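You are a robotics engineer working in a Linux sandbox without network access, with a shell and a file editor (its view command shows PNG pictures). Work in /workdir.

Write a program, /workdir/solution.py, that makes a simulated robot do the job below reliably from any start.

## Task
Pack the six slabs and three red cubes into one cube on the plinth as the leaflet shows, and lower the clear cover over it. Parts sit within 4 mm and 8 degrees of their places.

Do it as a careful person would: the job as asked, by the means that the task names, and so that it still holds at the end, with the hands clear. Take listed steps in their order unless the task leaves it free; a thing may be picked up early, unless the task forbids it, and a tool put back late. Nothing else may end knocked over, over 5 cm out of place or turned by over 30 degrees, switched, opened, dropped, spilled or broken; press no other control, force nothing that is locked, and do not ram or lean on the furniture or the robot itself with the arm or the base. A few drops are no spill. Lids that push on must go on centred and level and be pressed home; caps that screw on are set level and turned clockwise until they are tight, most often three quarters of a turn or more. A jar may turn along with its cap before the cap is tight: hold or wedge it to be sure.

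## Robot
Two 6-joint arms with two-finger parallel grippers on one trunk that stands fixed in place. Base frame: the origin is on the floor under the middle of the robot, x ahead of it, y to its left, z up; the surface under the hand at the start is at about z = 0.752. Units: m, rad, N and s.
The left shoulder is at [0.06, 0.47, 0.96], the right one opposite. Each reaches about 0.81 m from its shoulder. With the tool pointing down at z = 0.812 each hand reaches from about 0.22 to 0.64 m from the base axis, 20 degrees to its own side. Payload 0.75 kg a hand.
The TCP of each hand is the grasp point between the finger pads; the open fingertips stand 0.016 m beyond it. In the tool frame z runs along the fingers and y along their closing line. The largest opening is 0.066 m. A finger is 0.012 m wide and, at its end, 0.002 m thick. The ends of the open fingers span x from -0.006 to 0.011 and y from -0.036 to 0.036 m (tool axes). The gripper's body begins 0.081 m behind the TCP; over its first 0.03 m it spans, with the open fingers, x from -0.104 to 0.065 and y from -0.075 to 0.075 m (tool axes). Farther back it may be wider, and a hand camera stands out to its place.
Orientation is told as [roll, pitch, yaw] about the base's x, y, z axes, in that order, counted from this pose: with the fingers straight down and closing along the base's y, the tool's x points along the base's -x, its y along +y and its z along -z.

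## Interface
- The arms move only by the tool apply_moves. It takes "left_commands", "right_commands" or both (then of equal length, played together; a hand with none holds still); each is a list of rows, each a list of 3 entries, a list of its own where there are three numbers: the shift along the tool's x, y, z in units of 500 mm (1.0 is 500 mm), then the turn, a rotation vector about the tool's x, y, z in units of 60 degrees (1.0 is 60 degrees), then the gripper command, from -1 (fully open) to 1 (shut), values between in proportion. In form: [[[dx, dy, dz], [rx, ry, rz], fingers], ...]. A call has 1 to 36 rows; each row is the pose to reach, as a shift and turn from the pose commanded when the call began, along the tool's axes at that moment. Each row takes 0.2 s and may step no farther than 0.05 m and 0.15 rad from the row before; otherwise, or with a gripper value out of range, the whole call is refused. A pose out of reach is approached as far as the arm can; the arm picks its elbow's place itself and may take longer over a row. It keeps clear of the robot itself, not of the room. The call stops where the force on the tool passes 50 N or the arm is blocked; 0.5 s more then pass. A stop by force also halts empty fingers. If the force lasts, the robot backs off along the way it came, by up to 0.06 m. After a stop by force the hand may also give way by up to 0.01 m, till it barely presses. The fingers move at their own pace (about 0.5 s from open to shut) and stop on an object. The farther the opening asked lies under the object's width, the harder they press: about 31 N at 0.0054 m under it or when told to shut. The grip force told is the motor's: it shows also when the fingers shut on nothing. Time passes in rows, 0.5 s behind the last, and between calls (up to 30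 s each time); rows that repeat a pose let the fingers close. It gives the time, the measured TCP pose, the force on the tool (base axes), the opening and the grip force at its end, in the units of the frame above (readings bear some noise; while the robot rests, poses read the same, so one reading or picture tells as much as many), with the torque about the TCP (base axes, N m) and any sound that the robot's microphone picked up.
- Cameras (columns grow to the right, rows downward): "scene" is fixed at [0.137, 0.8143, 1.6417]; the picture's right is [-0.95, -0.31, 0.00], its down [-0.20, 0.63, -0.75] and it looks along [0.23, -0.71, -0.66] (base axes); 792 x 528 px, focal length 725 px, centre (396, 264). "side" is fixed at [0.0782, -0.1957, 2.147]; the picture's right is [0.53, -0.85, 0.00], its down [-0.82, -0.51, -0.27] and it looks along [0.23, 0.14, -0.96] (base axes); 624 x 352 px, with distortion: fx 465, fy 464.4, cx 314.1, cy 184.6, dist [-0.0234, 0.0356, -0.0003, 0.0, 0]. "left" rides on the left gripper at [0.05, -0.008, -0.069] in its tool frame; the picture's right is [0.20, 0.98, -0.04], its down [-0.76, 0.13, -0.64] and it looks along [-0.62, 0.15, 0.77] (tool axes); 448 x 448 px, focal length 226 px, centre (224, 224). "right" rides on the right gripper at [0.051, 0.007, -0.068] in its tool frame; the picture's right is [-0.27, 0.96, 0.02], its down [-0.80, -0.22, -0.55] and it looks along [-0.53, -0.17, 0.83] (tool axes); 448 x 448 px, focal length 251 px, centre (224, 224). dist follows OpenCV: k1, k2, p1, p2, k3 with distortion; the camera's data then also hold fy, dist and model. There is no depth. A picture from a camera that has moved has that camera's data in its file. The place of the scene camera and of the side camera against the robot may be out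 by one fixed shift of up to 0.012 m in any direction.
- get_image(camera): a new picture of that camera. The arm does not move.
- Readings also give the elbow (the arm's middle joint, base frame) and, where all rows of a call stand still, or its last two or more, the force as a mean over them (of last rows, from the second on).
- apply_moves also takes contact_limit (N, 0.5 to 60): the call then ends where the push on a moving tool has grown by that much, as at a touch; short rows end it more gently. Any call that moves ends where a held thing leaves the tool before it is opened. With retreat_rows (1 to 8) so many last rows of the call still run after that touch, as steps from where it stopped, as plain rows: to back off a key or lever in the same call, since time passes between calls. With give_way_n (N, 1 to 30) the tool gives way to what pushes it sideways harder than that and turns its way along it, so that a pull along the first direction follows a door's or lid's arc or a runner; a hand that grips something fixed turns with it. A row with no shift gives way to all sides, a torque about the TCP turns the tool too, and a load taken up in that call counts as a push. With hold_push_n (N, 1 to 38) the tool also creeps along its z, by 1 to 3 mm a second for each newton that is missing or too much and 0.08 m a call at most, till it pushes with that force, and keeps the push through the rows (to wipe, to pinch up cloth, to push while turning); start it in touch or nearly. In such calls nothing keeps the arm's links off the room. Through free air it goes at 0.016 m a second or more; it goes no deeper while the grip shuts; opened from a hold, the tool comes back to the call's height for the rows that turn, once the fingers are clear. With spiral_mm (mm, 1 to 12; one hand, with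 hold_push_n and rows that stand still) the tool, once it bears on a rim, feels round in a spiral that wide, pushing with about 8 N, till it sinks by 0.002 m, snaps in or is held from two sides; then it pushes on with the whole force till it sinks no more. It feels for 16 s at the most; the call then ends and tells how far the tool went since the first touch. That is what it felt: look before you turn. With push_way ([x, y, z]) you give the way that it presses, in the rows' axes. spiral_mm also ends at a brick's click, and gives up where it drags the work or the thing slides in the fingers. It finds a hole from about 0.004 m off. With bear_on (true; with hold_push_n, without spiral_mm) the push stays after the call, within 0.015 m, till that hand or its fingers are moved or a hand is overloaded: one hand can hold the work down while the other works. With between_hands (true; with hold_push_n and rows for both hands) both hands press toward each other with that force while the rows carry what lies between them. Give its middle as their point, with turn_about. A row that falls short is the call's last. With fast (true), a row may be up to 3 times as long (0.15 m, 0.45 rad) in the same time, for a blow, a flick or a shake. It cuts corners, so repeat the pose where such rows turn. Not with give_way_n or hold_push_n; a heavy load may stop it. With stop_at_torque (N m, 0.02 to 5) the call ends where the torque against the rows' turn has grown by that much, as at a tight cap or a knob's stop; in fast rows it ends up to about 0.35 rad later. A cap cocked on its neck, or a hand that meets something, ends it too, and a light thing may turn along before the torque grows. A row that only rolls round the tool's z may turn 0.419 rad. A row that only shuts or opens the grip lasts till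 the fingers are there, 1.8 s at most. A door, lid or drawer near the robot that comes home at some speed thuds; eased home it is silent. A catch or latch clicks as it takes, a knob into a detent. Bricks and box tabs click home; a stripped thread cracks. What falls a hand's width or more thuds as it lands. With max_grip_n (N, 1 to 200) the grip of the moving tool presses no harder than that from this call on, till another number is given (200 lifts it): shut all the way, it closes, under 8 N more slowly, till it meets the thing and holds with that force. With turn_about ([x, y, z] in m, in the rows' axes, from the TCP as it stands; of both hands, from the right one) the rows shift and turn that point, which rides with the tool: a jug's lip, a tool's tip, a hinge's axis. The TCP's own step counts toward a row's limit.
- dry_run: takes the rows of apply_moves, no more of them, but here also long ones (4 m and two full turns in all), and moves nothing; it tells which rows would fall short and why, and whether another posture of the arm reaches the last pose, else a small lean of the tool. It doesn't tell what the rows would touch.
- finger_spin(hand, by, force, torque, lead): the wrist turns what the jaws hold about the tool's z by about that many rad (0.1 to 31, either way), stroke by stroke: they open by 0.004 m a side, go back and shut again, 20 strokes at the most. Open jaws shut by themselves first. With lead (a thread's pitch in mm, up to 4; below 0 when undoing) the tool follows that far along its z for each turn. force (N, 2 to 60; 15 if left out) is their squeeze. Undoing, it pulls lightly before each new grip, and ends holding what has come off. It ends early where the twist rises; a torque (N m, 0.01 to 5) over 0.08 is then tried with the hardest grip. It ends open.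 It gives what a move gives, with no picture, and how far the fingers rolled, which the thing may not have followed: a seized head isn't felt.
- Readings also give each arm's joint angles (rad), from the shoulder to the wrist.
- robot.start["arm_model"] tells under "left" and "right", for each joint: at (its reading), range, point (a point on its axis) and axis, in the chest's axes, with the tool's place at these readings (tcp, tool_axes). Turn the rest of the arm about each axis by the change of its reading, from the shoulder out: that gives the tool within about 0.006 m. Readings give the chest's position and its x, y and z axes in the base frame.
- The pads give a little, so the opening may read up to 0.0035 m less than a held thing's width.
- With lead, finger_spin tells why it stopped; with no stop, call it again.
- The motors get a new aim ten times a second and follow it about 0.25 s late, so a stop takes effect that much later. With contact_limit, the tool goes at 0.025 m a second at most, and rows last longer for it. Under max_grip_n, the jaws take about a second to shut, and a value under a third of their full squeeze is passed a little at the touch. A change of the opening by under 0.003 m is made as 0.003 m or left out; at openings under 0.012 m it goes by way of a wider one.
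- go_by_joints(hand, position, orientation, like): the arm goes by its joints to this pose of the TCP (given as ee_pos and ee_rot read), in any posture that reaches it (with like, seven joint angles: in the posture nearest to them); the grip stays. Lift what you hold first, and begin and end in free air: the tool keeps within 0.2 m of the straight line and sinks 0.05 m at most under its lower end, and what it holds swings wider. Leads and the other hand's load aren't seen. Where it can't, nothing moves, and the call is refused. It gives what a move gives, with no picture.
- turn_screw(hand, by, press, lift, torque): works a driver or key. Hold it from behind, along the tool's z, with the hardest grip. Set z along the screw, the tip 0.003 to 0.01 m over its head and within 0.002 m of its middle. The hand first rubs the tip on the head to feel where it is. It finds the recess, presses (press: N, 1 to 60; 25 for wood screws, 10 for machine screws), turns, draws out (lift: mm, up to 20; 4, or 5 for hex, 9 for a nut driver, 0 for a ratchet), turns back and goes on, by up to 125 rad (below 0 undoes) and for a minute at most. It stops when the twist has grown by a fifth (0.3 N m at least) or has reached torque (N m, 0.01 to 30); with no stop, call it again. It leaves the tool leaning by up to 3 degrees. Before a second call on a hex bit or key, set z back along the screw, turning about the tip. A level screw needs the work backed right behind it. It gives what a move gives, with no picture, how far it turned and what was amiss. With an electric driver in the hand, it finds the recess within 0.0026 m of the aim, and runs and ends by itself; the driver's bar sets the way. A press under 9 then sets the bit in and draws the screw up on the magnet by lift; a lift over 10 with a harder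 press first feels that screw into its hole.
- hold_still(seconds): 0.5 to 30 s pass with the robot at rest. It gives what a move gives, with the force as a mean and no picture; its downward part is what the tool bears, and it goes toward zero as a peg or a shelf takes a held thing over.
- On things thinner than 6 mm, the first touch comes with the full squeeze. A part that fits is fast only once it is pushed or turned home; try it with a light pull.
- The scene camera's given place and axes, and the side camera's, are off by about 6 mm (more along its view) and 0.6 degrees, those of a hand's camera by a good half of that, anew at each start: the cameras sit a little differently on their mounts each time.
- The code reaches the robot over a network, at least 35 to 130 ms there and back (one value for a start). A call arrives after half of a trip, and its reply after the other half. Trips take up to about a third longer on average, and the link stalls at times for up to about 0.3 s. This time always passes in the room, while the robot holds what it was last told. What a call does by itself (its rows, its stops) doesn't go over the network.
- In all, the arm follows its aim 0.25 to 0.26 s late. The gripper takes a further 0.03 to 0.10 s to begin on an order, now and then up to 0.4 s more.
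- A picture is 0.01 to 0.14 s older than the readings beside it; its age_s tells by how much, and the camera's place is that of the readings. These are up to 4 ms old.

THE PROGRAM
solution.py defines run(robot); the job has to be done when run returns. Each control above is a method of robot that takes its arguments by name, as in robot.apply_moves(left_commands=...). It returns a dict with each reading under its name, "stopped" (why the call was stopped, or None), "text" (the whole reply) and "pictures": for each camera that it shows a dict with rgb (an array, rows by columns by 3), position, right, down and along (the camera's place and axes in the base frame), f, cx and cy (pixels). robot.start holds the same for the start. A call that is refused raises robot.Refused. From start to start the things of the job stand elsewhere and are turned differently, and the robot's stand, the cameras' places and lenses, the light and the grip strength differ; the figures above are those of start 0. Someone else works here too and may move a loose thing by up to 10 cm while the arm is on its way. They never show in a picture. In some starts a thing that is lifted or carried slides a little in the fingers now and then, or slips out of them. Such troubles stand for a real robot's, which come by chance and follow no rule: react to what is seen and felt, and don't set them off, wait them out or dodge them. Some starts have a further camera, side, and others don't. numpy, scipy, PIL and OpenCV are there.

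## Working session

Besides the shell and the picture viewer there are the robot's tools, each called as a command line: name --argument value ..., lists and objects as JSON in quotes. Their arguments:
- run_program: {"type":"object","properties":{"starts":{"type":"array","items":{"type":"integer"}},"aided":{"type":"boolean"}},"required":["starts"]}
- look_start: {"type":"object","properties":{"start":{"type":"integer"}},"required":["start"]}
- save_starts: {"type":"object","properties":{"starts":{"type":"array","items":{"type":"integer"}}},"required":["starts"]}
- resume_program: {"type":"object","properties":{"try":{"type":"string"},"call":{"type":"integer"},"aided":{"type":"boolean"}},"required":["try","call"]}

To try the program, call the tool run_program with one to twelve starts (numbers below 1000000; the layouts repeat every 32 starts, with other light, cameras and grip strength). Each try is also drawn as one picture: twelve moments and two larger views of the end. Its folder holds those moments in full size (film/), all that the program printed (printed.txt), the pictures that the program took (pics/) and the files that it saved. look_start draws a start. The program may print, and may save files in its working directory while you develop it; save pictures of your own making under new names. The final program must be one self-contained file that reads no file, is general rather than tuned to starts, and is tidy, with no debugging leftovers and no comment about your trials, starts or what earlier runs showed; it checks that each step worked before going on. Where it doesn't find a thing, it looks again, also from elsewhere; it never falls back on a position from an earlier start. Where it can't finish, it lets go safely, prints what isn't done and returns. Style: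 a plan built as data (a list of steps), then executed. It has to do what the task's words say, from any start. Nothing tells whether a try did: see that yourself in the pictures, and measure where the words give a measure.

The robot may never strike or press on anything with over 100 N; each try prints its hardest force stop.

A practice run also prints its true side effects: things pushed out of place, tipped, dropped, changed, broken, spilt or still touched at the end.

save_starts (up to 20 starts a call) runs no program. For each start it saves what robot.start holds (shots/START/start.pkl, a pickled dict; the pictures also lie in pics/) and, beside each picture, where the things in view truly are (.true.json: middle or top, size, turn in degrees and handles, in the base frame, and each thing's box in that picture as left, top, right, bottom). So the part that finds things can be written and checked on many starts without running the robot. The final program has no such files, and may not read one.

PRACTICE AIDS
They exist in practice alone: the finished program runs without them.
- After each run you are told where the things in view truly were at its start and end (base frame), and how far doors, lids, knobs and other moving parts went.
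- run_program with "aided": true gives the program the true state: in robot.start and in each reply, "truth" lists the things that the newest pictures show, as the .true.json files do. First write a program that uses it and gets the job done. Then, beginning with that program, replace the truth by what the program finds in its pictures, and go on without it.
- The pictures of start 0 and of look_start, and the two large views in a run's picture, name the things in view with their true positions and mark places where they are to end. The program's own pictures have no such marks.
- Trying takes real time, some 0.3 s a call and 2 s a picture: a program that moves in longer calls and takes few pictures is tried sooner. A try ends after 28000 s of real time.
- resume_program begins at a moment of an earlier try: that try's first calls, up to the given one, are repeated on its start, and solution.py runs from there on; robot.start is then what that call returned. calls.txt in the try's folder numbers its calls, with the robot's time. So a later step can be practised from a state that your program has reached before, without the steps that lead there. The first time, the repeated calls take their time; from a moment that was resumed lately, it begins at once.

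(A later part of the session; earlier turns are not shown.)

```bash
cd /workdir && cat src/d_arm.py src/a_geometry.py
```

```text
# -------------------------------------------------------------------------------------- arms

class Arm(Hand):
    """Moves a hand to true poses, allowing for the friction and the sag of its joints."""

    # How far each joint rests from its command after turning backward and forward (rad); for the
    # shoulder, per metre that the wrist stands out.
    LAG = np.array([(1.5, 90, 15, 3.3, 3.5, 3.5), (-2, 11, -1, -2.1, -4.5, -3.2)]) * 1e-3
    SAG = 3.5 * MM  # so far the hand may hang below its aim

    def __init__(self, robot, belief, side):
        super().__init__(belief, robot.start, side)
        self.robot, self.sign = robot, 1 if side == "left" else -1
        self.command, self.forward = self.linkage.angles, np.ones(6, int)
        self.grip, self.rest = -1.0, pose((0.3, 0.43 * self.sign, TABLE_GUESS + 0.24), FINGERS_DOWN)
        self.shoulder, elbow, wrist = self.linkage.points[[1, 2, 4]]
        self.length = norm(elbow - self.shoulder) + norm(wrist - elbow)
        self.wrist = carry(inverse(self.linkage.tcp), wrist)

    def stretch(self, goal):
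        """How much of the arm's length a pose takes."""
        return norm(carry(goal, self.wrist) - self.shoulder) / self.length

    def drawn_in(self, goal):
        """The pose, shifted level toward the shoulder if that is needed to reach it."""
        arm = carry(goal, self.wrist) - self.shoulder
        allowed = np.sqrt((0.99 * self.length) ** 2 - arm[2] ** 2)
        return moved(goal, arm * (X + Y) * min(0, allowed / norm(arm[:2]) - 1))

    def solve(self, goal, near=None):
        """The joint readings at which the tool truly has this pose, or None."""
        linkage = self.linkage
        if near is None:
            near = linkage.zero.copy()
            a, b = (carry(tool, self.wrist) - self.shoulder for tool in (linkage.tcp, goal))
            near[0] += (np.arctan2(b[1], b[0]) - np.arctan2(a[1], a[0])) * linkage.axes[0, 2]
            rest = inverse(linkage.forward(near)[0]) @ goal
            roll = np.arctan2(rest[1, 0] - rest[0, 1], rest[0, 0] + rest[1, 1])
            near[5] = (near[5] + roll * (linkage.axes[5] @ linkage.tcp[:3, 2]) + np.pi) % (2 * np.pi) - np.pi
        angles = linkage.backward(goal @ inverse(self.tool.value), near + linkage.value)
        return None if angles is None else angles - linkage.value

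    def reaches(self, goal):
        """Whether a pose is well inside the arm's range, with the wrist well bent."""
        angles = self.solve(goal) if self.stretch(goal) < 0.98 else None
        low, high = self.linkage.limits.T + np.outer((1, -1), (0.2, 0.05, 0.2, 0.2, 0.2, 0.2))
        return angles is not None and angles[4] > 0.6 and all((low < angles) & (angles < high))

    def hull(self, opening):
        """Points on the fingers, the gripper's body and the camera, in the tool's frame."""
        depths = np.r_[0:24:3, 24:96:8] * MM
        body = grid(np.linspace(-104, 65, 12), np.linspace(-75, 75, 11), (-81,)) * MM
        camera = carry(self.bracket, grid((-20, 0, 20), (-20, 0, 20), (-20, 2)) * MM)
        return np.vstack([finger_points(opening, -1, depths), finger_points(opening, 1, depths), body, camera])

    def take(self, reading):
        self.opening = reading[self.side + "_grip_width"]
        self.follow(self.told(reading), np.array(reading[self.side + "_joint angles"])[Linkage.JOINTS])
        return reading["stopped"]

    def go_by_joints(self, told, **options):
        """Goes to a pose as the readings tell it. After this the command is known exactly."""
        rolls = Rotation.from_matrix(told[:3, :3] @ FINGERS_DOWN).as_euler("xyz")
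        self.take(self.robot.go_by_joints(hand=self.side, position=told[:3, 3].tolist(), orientation=rolls.tolist(), **options))
        self.command = self.linkage.backward(told, self.linkage.angles)

    def settle(self):
        """Commands the present pose anew: a stop, or a row that falls short, shifts the robot's own command."""
        command = self.linkage.angles - self.LAG[self.forward, range(6)] * self.loads(self.linkage.angles)
        self.go_by_joints(self.linkage.forward(command)[0], like=np.insert(command, 2, 0).tolist())

    def loads(self, angles):
        arm = carry(self.linkage.forward(angles)[0], self.wrist) - self.shoulder
        return np.array([1, norm(arm[:2]), 1, 1, 1, 1])

    def send(self, commands, **options):
        """Plays joint commands, one to a row."""
        for first in range(0, len(commands), 21):
            part, back = commands[first:first + 21], inverse(self.linkage.forward(self.command)[0])
            steps = [twist(np.eye(4), back @ self.linkage.forward(angles)[0]) for angles in part]
            rows = [[(step[:3] / 0.5).tolist(), (step[3:] / (60 * DEG)).tolist(), self.grip] for step in steps]
            stopped = self.take(self.robot.apply_moves(**{self.side + "_commands": rows}, **options))
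            self.command = part[-1]
            trace("sent", self)
            if stopped:
                trace("stopped", stopped)
                self.settle()
                raise (Parting if "left the tool" in stopped else Setback)(stopped)

    def run(self, path):
        """Leads the joints along a path. Where one turns back, its friction is taken up first."""
        commands, last = [self.command], self.linkage.angles
        for angles in path:
            forward = np.where(abs(angles - last) > 3e-4, angles > last, self.forward)
            lags = self.LAG[forward, range(6)] * self.loads(angles)
            for aim in [last - lags] * any(forward[1:3] != self.forward[1:3]) + [angles - lags]:
                step = twist(*(self.linkage.forward(end)[0] for end in (commands[-1], aim)))
                rows = int(max(norm(step[:3]) / 0.045, norm(step[3:]) / 0.14, *abs(aim - commands[-1]) / 0.3)) + 1
                commands += list(np.linspace(commands[-1], aim, rows + 1)[1:])
            self.forward, last = forward, angles
        trace("aim", self, "run", last)
        self.send(commands[1:])

    def trim(self, point, shift):
        """Shifts a point of the tool a little, by the joints that slip most evenly."""
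        screws = self.linkage.forward(self.linkage.angles)[1]
        slopes, ease = screws[:3] + np.cross(screws[3:].T, point).T, np.array([0.7, 0, 0, 0.5, 1, 0])
        turns = np.eye(6)[1] * (shift[2] + 0.5 * MM) / slopes[2, 1] * (not -1.2 * MM < shift[2] < self.SAG)
        turns += ease * (np.linalg.pinv(slopes[:2] * ease) @ (shift - slopes @ turns)[:2])
        forward = np.where(abs(turns) > 8e-4, turns > 0, self.forward)
        play = (self.LAG[self.forward, range(6)] - self.LAG[forward, range(6)]) * self.loads(self.linkage.angles)
        self.forward = forward
        trace("aim", self, "trim", self.linkage.angles + turns)
        self.send([self.command + 0.8 * (turns + play)])

    def sink(self, depth):
        """Lets the shoulder down, so that the hand comes to bear lightly on what is under it."""
        turn = np.eye(6)[1] * depth / self.loads(self.linkage.angles)[1]
        self.send([self.command + turn / 2, self.command + turn])

    def line(self, goal, start, step):
        """Joint angles along the straight way from a posture to a pose."""
        end = self.solve(goal)
        if end is None or end[4] < 0.35:
            raise Setback(f"the {self.side} arm does not reach there")
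        a, b = (self.linkage.forward(angles)[0] for angles in (start, end))
        turn = max(norm(twist(a, b)[3:]), abs(end[5] - start[5]) - abs(end[0] - start[0]))
        path = []
        for share in np.linspace(0, 1, int(max(norm(b[:3, 3] - a[:3, 3]) / step, turn / 0.12)) + 2)[1:]:
            near = start + share * (end - start)
            between = pose(a[:3, 3] + share * (b - a)[:3, 3], self.linkage.forward(near)[0][:3, :3])
            angles = self.linkage.backward(between, near) if self.stretch(between) < 0.99 else None
            path.append(near if angles is None else angles)
        return path

    def move(self, *goals, step=25 * MM):
        """Goes straight from pose to pose. An open hand has no load to lose, so it goes on after a parting."""
        for tries_left in range(8, -1, -1):
            path = [self.linkage.angles]
            for goal in goals:
                path += self.line(self.drawn_in(goal), path[-1], step)
            try:
                return self.run(path[1:])
            except Parting:
                if self.grip == 1 or not tries_left:
                    raise

    def set_opening(self, opening, **options):
        self.grip = float(np.clip(1 - 2 * opening / WIDEST, -1, 1))
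        self.send([self.command] * 2, **options)


"""Packs the block cube on its plinth as the leaflet shows and lowers the cover over it.

The hand cameras follow the edges of all things of the job, and one Kalman filter holds their
poses together with the errors of the arms. The plinth is drawn into easy reach of both hands,
packed step by step, pushed back and covered. Each step is looked at before the next begins.
"""
import itertools
from collections import namedtuple

import cv2
import numpy as np
from scipy.linalg import block_diag
from scipy.spatial.transform import Rotation

MM = 0.001
DEG = np.pi / 180
X, Y, Z = np.eye(3)
FINGERS_DOWN = np.diag([-1.0, 1.0, -1.0])
inverse = np.linalg.inv
norm = np.linalg.norm


class Setback(Exception):
    """A move did not have the wanted result; the step may be tried again."""


class Parting(Setback):
    """The robot stopped a move because a thing that touched the fingers has left them."""


# ---------------------------------------------------------------------------------- geometry

def rotation(vector):
    return cv2.Rodrigues(np.asarray(vector, float))[0]


def pose(position=(0, 0, 0), axes=np.eye(3)):
    matrix = np.eye(4)
    matrix[:3, :3], matrix[:3, 3] = axes, position
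    return matrix


def carry(matrix, points):
    """Points given in a pose's own frame, in the frame that the pose is given in."""
    return np.asarray(points) @ matrix[:3, :3].T + matrix[:3, 3]


def moved(matrix, shift=(0, 0, 0), turn=(0, 0, 0)):
    """The pose shifted, and turned about its own origin."""
    return pose(matrix[:3, 3] + shift, rotation(turn) @ matrix[:3, :3])


def twist(start, end):
    """The shift and the turn, six numbers, that lead from one pose to another."""
    turn = Rotation.from_matrix(end[:3, :3] @ start[:3, :3].T).as_rotvec()
    return np.r_[end[:3, 3] - start[:3, 3], turn]


def unit(vectors):
    return vectors / np.maximum(norm(vectors, axis=-1, keepdims=True), 1e-12)


def heading_of(vector):
    return np.arctan2(vector[1], vector[0])


def grid(*values):
    return np.stack(np.meshgrid(*values, indexing="ij"), -1).reshape(-1, len(values))


def box_distance(points, half):
    """Signed distance of points from a box about the origin."""
    beyond = np.abs(points) - half
    return norm(np.maximum(beyond, 0), axis=-1) + np.minimum(beyond.max(-1), 0)


# ------------------------------------------------------------------------------------ shapes
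# The kit's proportions; its true size is one common factor, which is measured.

CELL = 24 * MM
PLAY = 0.2 * MM
PLINTH_HALF, PLINTH_HEIGHT = 55 * MM, 24 * MM
RECESS_HALF, RIM_HEIGHT = 36.4 * MM, 4 * MM
COVER_HALF, COVER_HEIGHT, COVER_TRIM = 41.6 * MM, 75.2 * MM, 4 * MM
KNOB_RADIUS, KNOB_TOP = 11.8 * MM, 101.2 * MM
BOARD_HALF, BOARD_BORDER = np.array([85, 98, 5.4]) * MM, 5 * MM
FINGERTIP, PAD_MIDDLE, PAD_HALF, WIDEST = 15.5 * MM, 3.7 * MM, 5 * MM, 66 * MM
FLARE = {-1: 0.35, 1: 0.22}  # how a finger widens behind its tip, toward the tool's -x and +x

LIGHT, DARK, RED, GREEN, BLUE, GOLD = CONTRAST_BITS = 1 << np.arange(6)
HUES = {"red": RED, "green": GREEN, "blue": BLUE, "cream": GOLD}

# An edge joins two faces, which leave it along "wing" and "other". "contrast" holds the ways in
# which its first face may stand out. A faint edge counts only while its second face, which is
# "depth" wide, is seen broadly enough to part it from the next edge.
Edge = namedtuple("Edge", "start end wing other contrast bevel depth", defaults=(0, 1e3))
Shape = namedtuple("Shape", "edges solids half")


def shape(edges, solids, half):
    return Shape(Edge(*map(np.array, zip(*edges))), np.reshape(solids, (-1, 2, 3)), np.array(half))


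def box_between(corner, opposite):
    """A box as its middle and its half sizes."""
    return (corner + opposite) / 2, abs(corner - opposite) / 2


def sides(half):
    """For each side of a rectangle: its outward direction and its two ends."""
    for out, along in ((X, Y), (Y, X), (-X, Y), (-Y, X)):
        yield out, (out - along) * half, (out + along) * half


def block_shape(colour, cells):
    half = np.array(cells) * CELL / 2 - PLAY * (X + Y)
    bright, up, bevel = HUES[colour] | LIGHT, half * Z, 0.5 * MM
    edges = []
    for out, a, b in sides(half):
        edges.append(Edge(a + up, b + up, -out, -Z, bright, bevel))
        edges.append(Edge(a - up, b - up, -out, Z, bright | DARK, bevel, 2 * half[2]))
    for corner in grid((-1, 1), (-1, 1), (0,)):
        edges.append(Edge(corner * half - up, corner * half + up, -corner * X, -corner * Y,
                          bright | DARK, bevel))
    return shape(edges, [(np.zeros(3), half)], half)


def plinth_shape():
    half = np.array([PLINTH_HALF, PLINTH_HALF, PLINTH_HEIGHT / 2])
    top, floor, bevel = half * Z, (half[2] - RIM_HEIGHT) * Z, 0.7 * MM
    edges, solids = [], [(-RIM_HEIGHT / 2 * Z, half - RIM_HEIGHT / 2 * Z)]
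    for (out, a, b), (_, c, d) in zip(sides(PLINTH_HALF), sides(RECESS_HALF)):
        edges.append(Edge(a + top, b + top, -out, -Z, LIGHT, bevel))
        edges.append(Edge(c + top, d + top, out, -Z, LIGHT | DARK | RED | GREEN, bevel))
        solids.append(box_between(a + top, d + floor))
    return shape(edges, solids, half)


def board_shape():
    top, edges = BOARD_HALF * Z, []
    for (out, a, b), (_, c, d) in zip(sides(BOARD_HALF), sides(BOARD_HALF - BOARD_BORDER)):
        edges.append(Edge(a + top, b + top, -out, -Z, LIGHT, 0.7 * MM))
        edges.append(Edge(c + top, d + top, out, out, LIGHT))
    return shape(edges, [(np.zeros(3), BOARD_HALF)], BOARD_HALF)


def cover_shape():
    """The gold trim round the top and the foot. The walls mirror so much that they hide things."""
    half = np.array([COVER_HALF, COVER_HALF, COVER_HEIGHT / 2])
    knob = np.array([KNOB_RADIUS, KNOB_RADIUS, (KNOB_TOP - COVER_HEIGHT) / 2])
    top, foot = half * Z, (COVER_TRIM - half[2]) * Z
    edges, solids = [], [(top + knob * Z, knob)]
    for level, inset, wing, other in ((top, 0, -1, -Z), (top, COVER_TRIM, 1, -Z), (foot, -0.6 * MM, -1, -Z), (foot, 1.4 * MM, 1, Z)):
        edges += [Edge(a + level, b + level, wing * out, other, GOLD | LIGHT) for out, a, b in sides(COVER_HALF - inset)]
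    solids += [box_between(a + top, b - top - 3 * MM * out) for out, a, b in sides(COVER_HALF)]
    return shape(edges, solids, half)


def finger_shape(opening):
    """The straight edges near the fingertips, in the tool's frame."""
    ends = np.array([(-0.9, 0, 16), (-14.8, 3.75, -24), (0, 0, 15.1), (8, 0, 15.1),
                     (8.8, 1, 16), (14.4, 13.5, -12)]) * MM
    edges = []
    for side in (-1, 1):
        a, b, c, d, e, f = ends * (1, side, 1) + (side * opening / 2 - 0.5 * MM) * Y
        edges += [Edge(a, b, X, X, DARK), Edge(c, d, -Z, -Z, DARK), Edge(e, f, -X, -X, DARK)]
    return shape(edges, [], np.zeros(3))


def finger_points(opening, side, depths):
    """Points on the surface of one finger, at these distances behind its tip."""
    across, out, depth = grid((-1, -0.5, 0, 0.5, 1), (0, 1), depths).T
    half_width = PAD_HALF + np.where(across > 0, FLARE[1], FLARE[-1]) * depth
    thickness = 1.5 * MM + 0.45 * depth
    return np.c_[PAD_MIDDLE + across * half_width, side * (opening / 2 + out * thickness),
                 FINGERTIP - depth]


STANDING, LYING = (2, 1, 2), (2, 2, 1)
FORMS = {"board": [board_shape()], "plinth": [plinth_shape()], "cover": [cover_shape()],
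         "red": [block_shape("red", (1, 1, 1))],
         "green": [block_shape("green", STANDING), block_shape("green", LYING)],
         "blue": [block_shape("blue", STANDING), block_shape("blue", LYING)],
         "cream": [block_shape("cream", LYING), block_shape("cream", STANDING)]}
KIT = {"blue": 2, "green": 2, "plinth": 1, "cover": 1, "cream": 2, "red": 3, "board": 2}
FLAT = ("board", "plinth")
TABLE_GUESS = 0.752
ROBOT_PLATE = np.array([(0, 0, 0.7), (0.175, 0.7, 0.139)])
WORK_AREA = np.array([(0.2, -0.5), (0.72, 0.55)])
```

```bash
cd /workdir && cat src/b_belief.py
```

```text
# ------------------------------------------------------------------------------------ belief

def spread(across, up, tilt, turn):
    """The covariance of a pose, from deviations in mm and degrees."""
    return np.diag([across * MM, across * MM, up * MM, tilt * DEG, tilt * DEG, turn * DEG]) ** 2


# How a thing may move: in any way, flat on what bears it, or hardly at all.
LOOSE, LEVEL, WEDGED = spread(1, 0.7, 1, 1.5), spread(1, 0.02, 0.02, 0.8), spread(0.1, 0.02, 0.02, 0.1)


def screw_map(frame):
    """Takes a shift and turn in a frame's axes to a twist about the base's origin."""
    axes = frame[:3, :3]
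    return np.block([[axes, np.cross(frame[:3, 3], axes.T).T], [0 * axes, axes]])


class Belief:
    """A Kalman filter over the errors of all uncertain values and frames."""

    def __init__(self):
        self.items, self.cov = [], np.zeros((0, 0))

    def add(self, item, cov):
        start = len(self.cov)
        self.items.append(item)
        self.cov = block_diag(self.cov, cov)
        return slice(start, len(self.cov))

    def state(self):
        return [item.value for item in self.items], self.cov.copy()

    def restore(self, state):
        self.cov = state[1].copy()
        for item, value in zip(self.items, state[0]):
            item.value = value

    def correct(self, change):
        for item in self.items:
            item.correct(change[item.span])

    def solve(self, rows, misses, weights):
        """The change that these measurements ask for, and the covariance after them."""
        weighted = rows.T * weights
        cov = np.linalg.solve(np.eye(len(self.cov)) + self.cov @ (weighted @ rows), self.cov)
        return cov @ (weighted @ misses), (cov + cov.T) / 2


class Value:
    def __init__(self, belief, value, cov):
        self.belief, self.value = belief, value
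        self.span = belief.add(self, cov)

    def correct(self, change):
        self.value = self.value + change

    def rows(self):
        return np.eye(len(self.belief.cov))[self.span]

    def cov(self):
        return self.belief.cov[self.span, self.span]

    def widened(self, cov):
        """A covariance of this value as one of the whole state."""
        return self.rows().T @ cov @ self.rows()

    def loosen(self, cov):
        self.belief.cov += self.widened(cov)

    def reset(self, value, cov, memory=0.0):
        """Begins anew at this value; "memory" is the share of the old error that stays."""
        self.value = value
        self.belief.cov[self.span] *= memory
        self.belief.cov[:, self.span] *= memory
        self.loosen(cov)

    def pin(self, indices, misses, deviations):
        """Takes in that some entries are known to be off by these amounts."""
        change, self.belief.cov = self.belief.solve(
            self.rows()[indices], np.array(misses), np.array(deviations) ** -2.0)
        self.belief.correct(change)


class Frame(Value):
    """An uncertain pose within a parent frame."""

    def __init__(self, belief, parent, value, cov):
        super().__init__(belief, value, cov)
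        self.parent = parent

    def correct(self, change):
        self.value = moved(self.value, change[:3], change[3:])

    def ground(self):
        return self.parent.place() if self.parent else np.eye(4)

    def place(self):
        return self.ground() @ self.value

    def lever(self):
        return screw_map(self.ground() @ pose(self.value[:3, 3]))

    def motion(self):
        """How the frame moves with each entry of the filter's state."""
        return self.lever() @ self.rows() + (self.parent.motion() if self.parent else 0)

    def attach(self, parent):
        """From now on the frame moves with this parent."""
        relative = self.motion() - parent.motion()
        self.value, self.parent = inverse(parent.place()) @ self.place(), parent
        step = np.eye(len(self.belief.cov))
        step[self.span] = np.linalg.solve(self.lever(), relative)
        self.belief.cov = step @ self.belief.cov @ step.T


class Body(Frame):
    """A thing of the job. Its frame lies in its middle."""

    def __init__(self, kind, parent, form, size):
        super().__init__(parent.belief, parent, np.eye(4), np.zeros((6, 6)))
        self.kind, self.shape, self.size = kind, form, size
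        self.known, self.seen_from, self.missed, self.hues = False, [], 0, {}
        self.freedom = self.full_freedom = LEVEL if kind in FLAT else LOOSE

    def half(self):
        return self.shape.half * self.size.value

    def wander(self, amount):
        """The covariance of a move by about so many mm and degrees."""
        return amount ** 2 * self.freedom

    def upright(self, form):
        """Names the axes anew after the body was turned over into this shape."""
        turn = max(fitting_turns(self, form), key=lambda turn: self.place()[2, :3] @ turn[2])
        self.value, self.shape = self.value @ pose(axes=turn.T), form

    def corners(self):
        return grid((-1, 1), (-1, 1), (-1, 1)) * self.half()


class Linkage(Value):
    """An arm's six joints; the uncertain value is what their readings are off by."""

    JOINTS = [0, 1, 3, 4, 5, 6]

    def __init__(self, belief, start, side):
        super().__init__(belief, np.zeros(6), np.diag([0.6, 0.7, 1.0, 1.5, 2.0, 2.5]) ** 2 * DEG ** 2)
        model = start["arm_model"][side]
        chest = pose(start["chest position"], np.transpose(start["chest axes"]))
        self.zero, self.limits, points, axes = (
            np.array(model[name])[self.JOINTS] for name in ("at", "range", "point", "axis"))
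        self.points, self.axes = carry(chest, points), unit(axes @ chest[:3, :3].T)
        self.tcp = chest @ pose(model["tcp"], Rotation.from_matrix(model["tool_axes"]).as_matrix().T)
        self.angles = self.zero

    def forward(self, angles):
        """The tool's pose, and each joint's twist about the base's origin."""
        link, points, axes = np.eye(4), [], []
        for point, axis, turn in zip(self.points, self.axes, angles - self.zero):
            points.append(carry(link, point))
            axes.append(link[:3, :3] @ axis)
            turned = rotation(axis * turn)
            link = link @ pose(point - turned @ point, turned)
        return link @ self.tcp, np.c_[np.cross(points, axes), axes].T

    def backward(self, goal, angles):
        """The angles near the given ones that bring the tool to the goal, or None."""
        for _ in range(25):
            tool, screws = self.forward(angles)
            miss = twist(tool, goal)
            if norm(miss) < 1e-6:
                return angles
            step = np.linalg.solve(screws, screw_map(pose(tool[:3, 3])) @ miss)
            angles = angles + step * min(1, 0.5 / np.abs(step).max())
        return None

    def place(self):
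        return self.forward(self.angles + self.value)[0]

    def motion(self):
        return self.forward(self.angles + self.value)[1] @ self.rows()


class Hand:
    """What is known of one hand: where its tool and its camera are and how wide it is open."""

    SLACK = spread(1.2, 1.2, 0.5, 0.4)
    JITTER = spread(0.35, 0.35, 0.12, 0.12)

    def __init__(self, belief, start, side):
        self.side = side
        self.linkage = Linkage(belief, start, side)
        self.tool = Frame(belief, self.linkage, np.eye(4), self.SLACK)
        self.bracket = inverse(self.told(start)) @ camera_pose(start["pictures"][side])
        self.depthwise = np.r_[self.bracket[:3, 2] * 4.5 * MM, 0, 0, 0]
        self.camera = Frame(belief, self.tool, self.bracket,
                            spread(2.5, 2.5, 0.25, 0.25) + np.outer(self.depthwise, self.depthwise))
        self.opening = start[side + "_grip_width"]
        self.fingers = Body("fingers", self.tool, None, Value(belief, np.ones(3), np.zeros((3, 3))))

    def told(self, reading):
        """The tool's pose as a reading tells it."""
        axes = Rotation.from_euler("xyz", reading[self.side + "_ee_rot"]).as_matrix()
        return pose(reading[self.side + "_ee_pos"], axes @ FINGERS_DOWN)

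    def follow(self, told, near=None):
        """Takes in a new told pose. The farther the arm went, the more its slack has changed."""
        angles = self.linkage.backward(told, self.linkage.angles if near is None else near)
        travel = norm((angles - self.linkage.angles) * (5, 5, 4, 2, 2, 1.2))
        memory = np.exp(-travel)
        slack = memory * twist(np.eye(4), self.tool.value)
        self.tool.reset(moved(np.eye(4), slack[:3], slack[3:]),
                        (1 - memory ** 2) * self.SLACK + min(1, 0.1 + 30 * travel) * self.JITTER, memory)
        self.linkage.angles = angles


def camera_pose(picture):
    axes = np.transpose([picture["right"], picture["down"], picture["along"]])
    return pose(picture["position"], Rotation.from_matrix(axes).as_matrix())
```

```bash
cd /workdir && cat src/c_vision.py
```

```text
# ------------------------------------------------------------------------------------ vision

# For each contrast bit, the mix of the logarithms of red, green and blue that shows it.
MIXES = np.float32([(0.2, 0.2, 0.2), (-0.2, -0.2, -0.2), (1, -0.9, 0), (-0.6, 1.1, -0.4),
                    (-0.6, 0.1, 0.6), (0, 0.7, -0.6)])
HALF_SURE = 0.025
DIRECTIONS = 12
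CREASE = 0.25
SIGHT = 0.35
SLIP = np.diag([0.7 * MM, 0.1 * MM, 0.7 * MM, 0.2 * DEG, 1.2 * DEG, 0.2 * DEG]) ** 2

# Limits of hue (degrees), saturation and brightness for the upper face of each kind of thing.
COLOURS = {"red": ((-25, 0.25, 0.38), (30, 1, 1)), "green": ((62, 0.12, 0.3), (165, 1, 1)),
           "blue": ((185, 0.15, 0.36), (240, 1, 1)), "cream": ((0, 0, 0.55), (105, 0.56, 1)),
           "plinth": ((-3, 0.27, 0.25), (48, 0.8, 1)), "cover": ((-3, 0.24, 0.38), (48, 0.9, 1)),
           "board": ((230, 0.04, 0.12), (372, 0.38, 0.8))}
BROWNER = 9  # by so many degrees of hue a wooden cube differs from a red one, at least

# What a new find must reach: the share of its edges in sight, the share of those that the picture
# bears out, the number of such edges, and the share of its upper face that has its colour.
PROOF = {"board": (0.5, 0.8, 8, 0.45), "plinth": (0.75, 0.8, 6, 0.6), "cover": (0.7, 0.8, 6, 0.8),
         "block": (0.8, 0.87, 4, 0.8)}

Samples = namedtuple("Samples", "points normals contrast weight owner edge")
Match = namedtuple("Match", "share found edges")
UNSEEN = Match(0, 0, 0)


def pooled(matches):
    shares, found, edges = np.transpose(matches)
    return Match(shares.max(), np.average(found, weights=shares + 1e-9), edges.sum())


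def edge_sight(form, size, eyes):
    """For eyes in a shape's frame and each edge: how surely it shows, its normal, its bevel's shift.

    The normal stands on the plane through the eye and the edge, toward the edge's first face. An
    outline shows surely; a crease between two faces shows only if they are lit differently.
    """
    edges = form.edges
    along = unit(edges.end - edges.start)
    rays = (edges.start + edges.end) / 2 * size - eyes[..., None, :]
    normals = unit(np.cross(along, rays))
    first, second = (normals * edges.wing).sum(-1), (normals * edges.other).sum(-1)
    outline = first * second > 0
    crease = ((rays * (edges.wing + edges.other)).sum(-1) > 0) & (along[:, 2] == 0)
    shows = np.maximum(outline, CREASE * crease) * (abs(second) * edges.depth > 0.018 * norm(rays, axis=-1))
    outer = np.where((abs(first) < abs(second))[..., None], edges.wing, edges.other)
    offsets = np.where(outline[..., None], outer, (edges.wing + edges.other) / 2)
    return shows, normals * np.sign(first)[..., None], offsets * edges.bevel[:, None]


class View:
    """One picture of a hand camera."""

    def __init__(self, picture, hand):
        self.hand, self.camera = hand, hand.camera
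        self.focal, self.centre = picture["f"], np.array([picture["cx"], picture["cy"]]) - 0.5
        self.colours = cv2.GaussianBlur(np.float32(picture["rgb"]), (0, 0), 0.7)
        self.logs = np.log(self.colours + 20)
        self.hsv = cv2.cvtColor(cv2.GaussianBlur(self.colours / 255, (0, 0), 1), cv2.COLOR_RGB2HSV)
        slopes = np.array([[cv2.Sobel(self.logs @ mix, -1, *order) / 8 for order in ((1, 0), (0, 1))]
                           for mix in MIXES])
        steepness = norm(slopes, axis=1, keepdims=True)
        self.slopes = slopes * steepness / (steepness ** 2 + HALF_SURE ** 2)
        self.maps = {}
        fingers = [carry(hand.tool.place(), finger_points(hand.opening, side, (0, 0.065)))
                   for side in (-1, 1)]
        self.free = 1 - self.paint(fingers, 5)

    def eye(self):
        return self.camera.place()[:3, 3]

    def project(self, points):
        local = carry(inverse(self.camera.place()), points)
        return local[..., :2] * self.focal / np.maximum(local[..., 2:], 0.005) + self.centre

    def land(self, pixels, height):
        """Where the rays through pixels meet a level plane; flat and long rays are left out."""
        rays = np.c_[pixels - self.centre, np.full(len(pixels), self.focal)]
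        rays = unit(rays) @ self.camera.place()[:3, :3].T
        drop = self.eye()[2] - height
        rays = rays[-rays[:, 2] > max(0.55, drop / SIGHT)]
        return self.eye() - rays * drop / rays[:, 2:]

    def paint(self, hulls, margin):
        """A mask of the convex hulls of these sets of points."""
        mask = np.zeros(self.logs.shape[:2], np.float32)
        for points in hulls:
            cv2.fillConvexPoly(mask, cv2.convexHull(np.int32(self.project(points).round())), 1)
        return cv2.dilate(mask, np.ones((2 * margin + 1,) * 2))

    def coloured(self, kind):
        low, high = np.float32(COLOURS[kind])
        return ((self.hsv - low) % 360 < high - low + 0.01).all(2) * self.free

    @staticmethod
    def read(image, pixels):
        """The image's values at an array of places; 0 outside."""
        places = np.float32(pixels).reshape(-1, 2)
        padded = np.resize(places, (len(places) // 1024 + 1, 1024, 2))
        values = cv2.remap(image, padded, None, cv2.INTER_LINEAR).reshape((-1,) + image.shape[2:])
        return values[:len(places)].reshape(pixels.shape[:-1] + image.shape[2:])

    def edge_map(self, contrast, direction, blur):
        """How much each pixel's neighbourhood looks like an edge of this kind."""
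        if (contrast, direction) not in self.maps:
            angle = np.float32(2 * np.pi * direction / DIRECTIONS)
            rise = np.max([slope[0] * np.cos(angle) + slope[1] * np.sin(angle)
                           for slope, bit in zip(self.slopes, CONTRAST_BITS) if contrast & bit], 0)
            rise = np.square(np.square(np.maximum(rise, 0)))
            self.maps[contrast, direction] = rise if contrast == DARK else rise * self.free
        if (contrast, direction, blur) not in self.maps:
            self.maps[contrast, direction, blur] = cv2.GaussianBlur(self.maps[contrast, direction], (0, 0), blur)
        return self.maps[contrast, direction, blur]

    def likeness(self, points, normals, contrast, blur):
        """For each edge, how well the picture agrees with it at each of its points."""
        across = normals @ self.camera.place()[:3, :2]
        turns = np.arctan2(across[:, 1], across[:, 0]) / (2 * np.pi)
        keys = contrast * DIRECTIONS + np.int32(np.round(turns * DIRECTIONS)) % DIRECTIONS
        pixels, scores = self.project(points), np.zeros(points.shape[:2])
        for key in np.unique(keys):
            scores[keys == key] = self.read(self.edge_map(*divmod(key, DIRECTIONS), blur), pixels[keys == key])
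        return scores

    def measure(self, samples, reach):
        """For each sample: how many pixels off its edge lies, how sure that is, pixels per metre."""
        camera = self.camera.place()
        across = samples.normals @ camera[:3, :2]
        gain = self.focal / norm(across, axis=1) / carry(inverse(camera), samples.points)[:, 2]
        across = unit(across)[:, None]
        steps = np.arange(-reach - 1, reach + 1.1, 0.5)
        line = self.project(samples.points)[:, None] + across * steps[:, None]
        along = across[..., ::-1] * (1, -1)
        profile = np.mean([self.read(self.colours, line + along * k) for k in (-1.5, 0, 1.5)], 0)
        rise = np.log((profile[:, 3:-1] + 20) / (profile[:, 1:-3] + 20))
        rise = np.maximum(rise @ MIXES.T * (samples.contrast[:, None, None] & CONTRAST_BITS > 0), 0).max(2)
        steep = norm(profile[:, 2:] - profile[:, :-2], axis=2)
        before, peak, after = steep[:, :-2], steep[:, 1:-1], steep[:, 2:]
        rise = rise * ((peak >= before) & (peak > after) & (peak > 2))
        places = steps[2:-2] + 0.25 * (after - before) / np.maximum(2 * peak - before - after, 1e-3)
        best = np.arange(len(rise)), (rise * np.exp(-(steps[2:-2] / reach) ** 2)).argmax(1)
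        sure = rise[best] ** 4 / (rise[best] ** 4 + HALF_SURE ** 4)
        return np.clip(places[best], -reach, reach), sure, gain


class Scene:
    """The things of the job, as the hand cameras have seen them."""

    def __init__(self, belief):
        self.belief, self.random = belief, np.random.default_rng(0)
        self.sought = None
        self.table = Frame(belief, None, pose(TABLE_GUESS * Z), spread(0, 8, 0, 0))
        self.size = Value(belief, np.ones(3), np.full((3, 3), 0.04 ** 2))
        board_size = Value(belief, np.ones(3), np.diag([0.05, 0.05, 0]) ** 2)
        self.bodies = [Body(kind, self.table, FORMS[kind][0], board_size if kind == "board" else self.size)
                       for kind, count in KIT.items() for _ in range(count)]
        self.plinth, self.cover = (body for body in self.bodies if body.kind in ("plinth", "cover"))

    def known(self, *kinds):
        return [body for body in self.bodies if body.known and (body.kind in kinds or not kinds)]

    def riders(self, carrier):
        return [body for body in self.known() if body.parent is carrier]

    def sample(self, view, bodies):
        """Points on the edges of these bodies that nothing hides, and each body's share in sight."""
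        eye, parts = view.eye(), []
        for owner, body in enumerate(bodies):
            place, size, edges = body.place(), body.size.value, body.shape.edges
            shows, normals, offsets = edge_sight(body.shape, size, carry(inverse(place), eye))
            starts, ends = (carry(place, points * size + offsets) for points in edges[:2])
            lengths = norm(unit(starts - eye) - unit(ends - eye), axis=1) * view.focal
            counts = np.minimum(np.int32(lengths / 4), 30) * (shows > 0)
            edge = np.repeat(np.arange(len(counts)), counts)
            part = (np.arange(len(edge)) - (np.cumsum(counts) - counts)[edge] + 1) / (counts[edge] + 1)
            weight = shows[edge] if body.parent is view.hand.tool and body.kind in HUES else np.ones(len(edge))
            parts.append((starts[edge] + (ends - starts)[edge] * part[:, None], normals[edge] @ place[:3, :3].T,
                          edges.contrast[edge] | DARK * (weight < 1), weight, np.full(len(edge), owner), 100 * owner + edge))
        points, _, contrast, _, owner, _ = columns = list(map(np.concatenate, zip(*parts)))
        pixels = view.project(points)
        shown = (abs(pixels - view.centre) < view.centre - 6).all(1)
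        shown &= (contrast == DARK) | (view.read(view.free, pixels) > 0.99) & ~self.hidden(eye, points, bodies, owner)
        total = np.maximum(np.bincount(owner, minlength=len(bodies)), 1)
        return (Samples(*(column[shown] for column in columns)),
                np.bincount(owner[shown], minlength=len(bodies)) / total)

    def hidden(self, eye, points, bodies, owner):
        """Which of the points lie behind their own body's main solid, or behind or just past another body."""
        hidden, lengths = np.zeros(len(points), bool), norm(points - eye, axis=1)
        for index, body in enumerate(bodies + [other for other in self.known() if other not in bodies]):
            inward, own = inverse(body.place()), owner == index
            origin, rays = carry(inward, eye), (points - eye) @ inward[:3, :3].T + 1e-12
            growth, last = np.where(own, -0.8, 1)[:, None] * MM, 1 - np.where(own, 1.5, 7) * MM / lengths
            for rank, (middle, half) in enumerate(body.shape.solids * body.size.value):
                near, far = ((middle - origin + sign * np.sign(rays) * (half + growth)) / rays for sign in (-1, 1))
                hidden |= (near.max(1) < np.minimum(far.min(1), last)) & (far.min(1) > 0) & (~own | (rank == 0))
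        return hidden

    def leverage(self, view, bodies, samples):
        """How each sample moves against the camera with each entry of the filter's state."""
        slopes, camera = np.zeros(samples.points.shape + (len(self.belief.cov),)), view.camera.motion()
        for owner, body in enumerate(bodies):
            own, place, motion = samples.owner == owner, body.place(), body.motion() - camera
            points = samples.points[own]
            growth = place[:3, :3] * (carry(inverse(place), points) / body.size.value)[:, None]
            slopes[own] = (motion[:3] + np.cross(points[:, None], np.eye(3)) @ motion[3:]
                           + growth @ body.size.rows())
        return slopes

    def align(self, view, bodies, cov):
        """Moves the belief, within a covariance, to where the bodies' edges suit the picture best.

        Random trials are drawn along the directions that show most, then narrowed to the best.
        """
        change, (variances, axes) = np.zeros(len(cov)), np.linalg.eigh(cov)
        basis = axes * np.sqrt(np.maximum(variances, 0))
        for _ in range(9):
            samples = self.sample(view, bodies)[0]
            samples = Samples(*(column[::len(column) // 300 + 1] for column in samples))
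            if len(samples.points) < 10:
                break
            slopes = self.leverage(view, bodies, samples)
            gain = view.focal / norm(samples.points - view.eye(), axis=1) / np.sqrt(len(slopes))
            _, sizes, modes = np.linalg.svd(np.einsum("n,ni,nij->nj", gain, samples.normals, slopes) @ basis, False)
            if norm(sizes) < 0.8:
                break
            basis = basis @ modes[:9].T
            trials = self.random.standard_normal((9, 700))
            points = samples.points[:, None] + (slopes @ basis @ trials).transpose(0, 2, 1)
            blur = 6 if norm(sizes) > 7 else 3 if norm(sizes) > 2.5 else 1.2
            scores = samples.weight @ view.likeness(points, samples.normals, samples.contrast, blur)
            best = trials[:, np.argsort(-scores)[:25]]
            self.belief.correct(basis @ best.mean(1))
            change += basis @ best.mean(1)
            basis = basis @ np.linalg.cholesky(np.cov(best) + 0.1 * np.eye(9))
        return change

    def match(self, view, bodies, cov=None):
        """Fits the belief to the bodies' edges in a view and tells how well each was found."""
        before = self.belief.state()
        change = self.align(view, bodies, before[1] if cov is None else cov)
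        for reach in (5, 4, 3, 2.5, 2.5):
            samples, shares = self.sample(view, bodies)
            if len(samples.points) < 8:
                self.belief.restore(before)
                return [UNSEEN] * len(bodies)
            misses, sure, gain = view.measure(samples, reach)
            rows = np.einsum("n,ni,nij->nj", gain, samples.normals, self.leverage(view, bodies, samples))
            left = misses
            for _ in range(3):
                weights = sure / (1 + (2.5 * left / reach) ** 2) ** 2 / (0.4 + 0.1 * np.bincount(samples.edge)[samples.edge])
                target, after = self.belief.solve(rows, misses + rows @ change, weights)
                left = misses - rows @ (target - change)
            self.belief.correct(target - change)
            change = target
        self.belief.cov = after
        hits, matches = sure * (abs(left) < 1.5), []
        for owner, share in enumerate(shares):
            own = samples.owner == owner
            edges = sum(hits[samples.edge == edge].mean() > 0.5 for edge in set(samples.edge[own]))
            matches.append(Match(share, np.average(hits[own], weights=samples.weight[own]), edges) if own.sum() >= 8 else UNSEEN)
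        return matches

    @staticmethod
    def top_pixels(view, body, places, count):
        """For each pose of a body, a grid of pixels on its upper face; for the cover, on its knob."""
        middle, half = body.shape.solids[0] * (0.7, 0.7, 1) if body.kind == "cover" else (0, body.shape.half)
        probes = (grid(*[np.linspace(-0.65, 0.65, count)] * 2, (1,)) * half + middle) * body.size.value
        return view.project(probes @ places[:, :3, :3].transpose(0, 2, 1) + places[:, None, :3, 3])

    def plausible(self, view, body):
        """Whether a body's upper face has its colour, and a block's is plain and borne by something."""
        pixels, = self.top_pixels(view, body, body.place()[None], 9)
        lowest = carry(body.place(), body.corners())[:, 2].min() - self.table.place()[2, 3]
        trace("plausible", body, view.read(view.coloured(body.kind), pixels).mean(), np.ptp(view.read(view.logs, pixels), axis=0).max(), lowest)
        return (view.read(view.coloured(body.kind), pixels).mean() >= PROOF.get(body.kind, PROOF["block"])[3]
                and (body.kind not in HUES or np.ptp(view.read(view.logs, pixels), axis=0).max() < 0.42)
                and (-8 * MM < lowest < 24 * MM or self.over_plinth(body.place()[:2, 3]))
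                and (body.kind != "red" or self.hue(view, body) < self.reddest(view.hand) + BROWNER))

    def hue(self, view, body):
        pixels, = self.top_pixels(view, body, body.place()[None], 5)
        return np.median((view.read(view.hsv, pixels.round())[:, 0] + 180) % 360 - 180)

    def reddest(self, hand):
        """The least hue that one of the red cubes has for this hand's camera."""
        return min((np.median(body.hues[hand]) for body in self.known("red") if hand in body.hues), default=np.inf)

    def weed_out(self, view, seen):
        """Forgets a cube that was taken for red but is browner than the others."""
        cubes = [body for body, match in seen.items() if body.kind == "red" and body.parent is self.table and match.share > 0.9]
        for body in cubes:
            body.hues.setdefault(view.hand, []).append(self.hue(view, body))
        for body in cubes:
            body.known = np.median(body.hues[view.hand]) < self.reddest(view.hand) + BROWNER
            trace("weed", body)

    def over_plinth(self, spots):
        return self.plinth.known & (norm(spots - self.plinth.place()[:2, 3], axis=-1) < 0.08)

    def guesses(self, view, body):
        """Likely shapes and poses of a body in a view, from its colour and its edges."""
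        taken = view.paint([carry(other.place(), other.corners()) for other in self.known()
                            if other.kind == body.kind or other.kind not in ("board", "cover", "plinth")], 0)
        mask = cv2.erode(view.coloured(body.kind) * (1 - taken), np.ones((5, 5)))
        pixels, size, found = np.argwhere(mask[::2, ::2])[:, ::-1] * 2.0, body.size.value, []
        levels = [0] if body.kind in FLAT else np.array([9, 23, 45, 68]) * MM
        stances = list(itertools.product(FORMS[body.kind], levels))
        for form, level in stances if body.kind == self.sought else stances[:1]:
            body.shape, foot = form, self.table.place()[2, 3] + level
            step = 2.5 * MM + form.half.max() / 30
            spots = view.land(pixels, foot + (form.solids.sum(1)[:, 2].max() + form.half[2]) * size[2])[:, :2]
            spots = spots[((spots > WORK_AREA[0]) & (spots < WORK_AREA[1])).all(1) & (self.over_plinth(spots) | (level == levels[0]))]
            spots = np.unique(np.round(spots / step), axis=0) * step
            if not len(spots):
                continue
            span = 90 if form.half[0] == form.half[1] else 180
            yaws = heading_of(body.place()[:3, 0]) + np.arange(-span / 2 * DEG, span / 2 * DEG, 1.2 * step / form.half.max())
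            places = np.tile([pose((foot + form.half[2] * size[2]) * Z, rotation(yaw * Z)) for yaw in yaws], (len(spots), 1, 1))
            places[:, :2, 3] = np.repeat(spots, len(yaws), 0)
            fills = view.read(view.coloured(body.kind), self.top_pixels(view, body, places, 4)).mean(1)
            keep = np.argsort(-fills)[:8000]
            places, fills, turns = places[keep], fills[keep], yaws[keep % len(yaws)]
            back = places[:, :3, :3].transpose(0, 2, 1)
            shows, normals, _ = edge_sight(form, size, (back @ (view.eye() - places[:, :3, 3])[..., None])[..., 0])
            index, edge = np.nonzero(shows)
            points = np.linspace(form.edges.start, form.edges.end, 9, axis=1)[:, 1::2] * size
            likeness = view.likeness(points[edge] @ back[index] + places[index, None, :3, 3], (normals @ back)[index, edge],
                                     form.edges.contrast[edge], 6 if body.kind == "board" else 3)
            scores = np.bincount(index, likeness.sum(1)) * fills
            for _ in range(5):
                best = scores.argmax()
                found.append((scores[best], form, places[best]))
                near = norm(places[:, :3, 3] - places[best, :3, 3], axis=1) < 0.5 * form.half.max()
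                scores[near & (np.cos((turns - turns[best]) * 360 / span) > 0.5)] = 0
        found = [guess[1:] for guess in sorted(found, key=lambda guess: -guess[0]) if guess[0] > 0]
        return found[:14 if body.kind == self.sought else 6]

    def find(self, view, body):
        """Looks for a body whose place is not known. Of a mere glimpse, the place is kept as a hint."""
        body.attach(self.table)
        body.freedom, flat = body.full_freedom, body.kind in FLAT
        before, hint, results = self.belief.state(), body.value, []
        for body.shape, place in self.guesses(view, body):
            body.reset(inverse(self.table.place()) @ place, spread(100, 0.6, 0.1, 60) if flat else spread(100, 6, 6, 60))
            near = spread(5, 0.1, 0.1, 3) if flat else spread(2, 3, 6, 6)
            match, = self.match(view, [body], body.widened(near) + body.size.widened(body.size.cov()))
            trace("find", view, body, match)
            if np.all(np.array(match) >= PROOF.get(body.kind, PROOF["block"])[:3]):
                if self.plausible(view, body):
                    results.append((match, body.shape, self.belief.state()))
            elif match.found > 0.95 and match.share > 0.4:
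                hint = pose(body.value[:3, 3], hint[:3, :3])
            self.belief.restore(before)
        if not results:
            body.value = hint
            return None
        match, body.shape, state = max(results, key=lambda result: result[0].found + 0.3 * result[0].share)
        self.belief.restore(state)
        body.known, body.seen_from, body.missed, body.hues = True, [], 0, {}
        return match

    def track(self, view):
        """Follows all known bodies in a view, looks for the others, and returns those seen."""
        for body in self.known():
            body.loosen(SLIP if body.parent is view.hand.tool else body.wander(0.1))
        before, seen = self.belief.state(), dict.fromkeys(self.known())
        while seen:
            matches = self.match(view, list(seen))
            trace("track", view, seen, matches)
            seen = {body: match for body, match in zip(seen, matches) if match.found > 0.55}
            if len(seen) == sum(match.share > 0 for match in matches):
                break
            self.belief.restore(before)
        for body in sorted(self.known(), key=lambda body: (body.parent is not view.hand.tool, -body.half()[0])):
            if match := self.regain(view, body, seen):
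                seen[body] = match
        for kind in KIT:
            for body in self.bodies:
                if body.kind == kind and not body.known:
                    if not (match := self.find(view, body)):
                        break
                    seen[body] = match
        for body, match in seen.items():
            if match.share > 0.4 and match.found > 0.72:
                body.missed = 0
                if all(norm(eye - view.eye()) > 0.025 for eye in body.seen_from):
                    body.seen_from.append(view.eye())
        self.weed_out(view, seen)
        return seen

    def regain(self, view, body, seen):
        """Looks round about for a body, with all that it bears, if too little of it was found.

        A held body is looked for farther down, where it would be had it slid in the fingers.
        """
        tool, sight = view.hand.tool, view.eye() - body.place()[:3, 3]
        held, group = body.parent is tool, [body] + self.riders(body)
        if body.parent is self.plinth and (self.riders(tool) or not self.plinth.known or self.plinth.missed
                                           or self.cover.parent is self.plinth and body is not self.cover):
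            return None
        shares = self.sample(view, group)[1]
        first = pooled([seen.get(other, UNSEEN)._replace(share=share) for other, share in zip(group, shares)])
        in_sight = first.share >= 0.3 and norm(sight) < SIGHT and unit(sight)[2] > 0.55
        if first.found > (0.9 if held else 0.75) or not (held or in_sight):
            return None
        before, results = self.belief.state(), []
        slides = [(slide, 2) for slide in (3, 6, 9, 12) if held]
        for slide, amount in [(0, 3), (0, 7)] + slides + [(0, 25)] * 4 * (len(group) > 1 and not first.found):
            body.correct(np.r_[-slide * MM * tool.place()[2, :3], 0, 0, 0])
            body.loosen(amount ** 2 * SLIP if held else body.wander(amount))
            match = pooled(self.match(view, group))
            if match.found > max(0.72, first.found + 0.08) and match.edges >= 3 - held + 6 * (amount > 7):
                results.append((match.found - 0.012 * min(amount, 10) - 0.002 * slide, match, self.belief.state()))
            self.belief.restore(before)
        if not results:
            body.missed += not first.found and first.share > 0.6
            trace("again", view, body, first, first.found)
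            return None
        _, match, state = max(results, key=lambda result: result[0])
        trace("again", view, body, match, first.found)
        self.belief.restore(state)
        return match

    def clearance(self, points, ignore=()):
        """How far points are from the nearest known body; the least over the last axis."""
        least = box_distance(points - ROBOT_PLATE[0], ROBOT_PLATE[1])
        for body in self.known():
            if body not in ignore:
                local = carry(inverse(body.place()), points)
                for middle, half in body.shape.solids * body.size.value:
                    least = np.minimum(least, box_distance(local - middle, half))
                if body.kind == "cover":
                    least = np.minimum(least, box_distance(local, body.half()))
        return least.min(-1)
```

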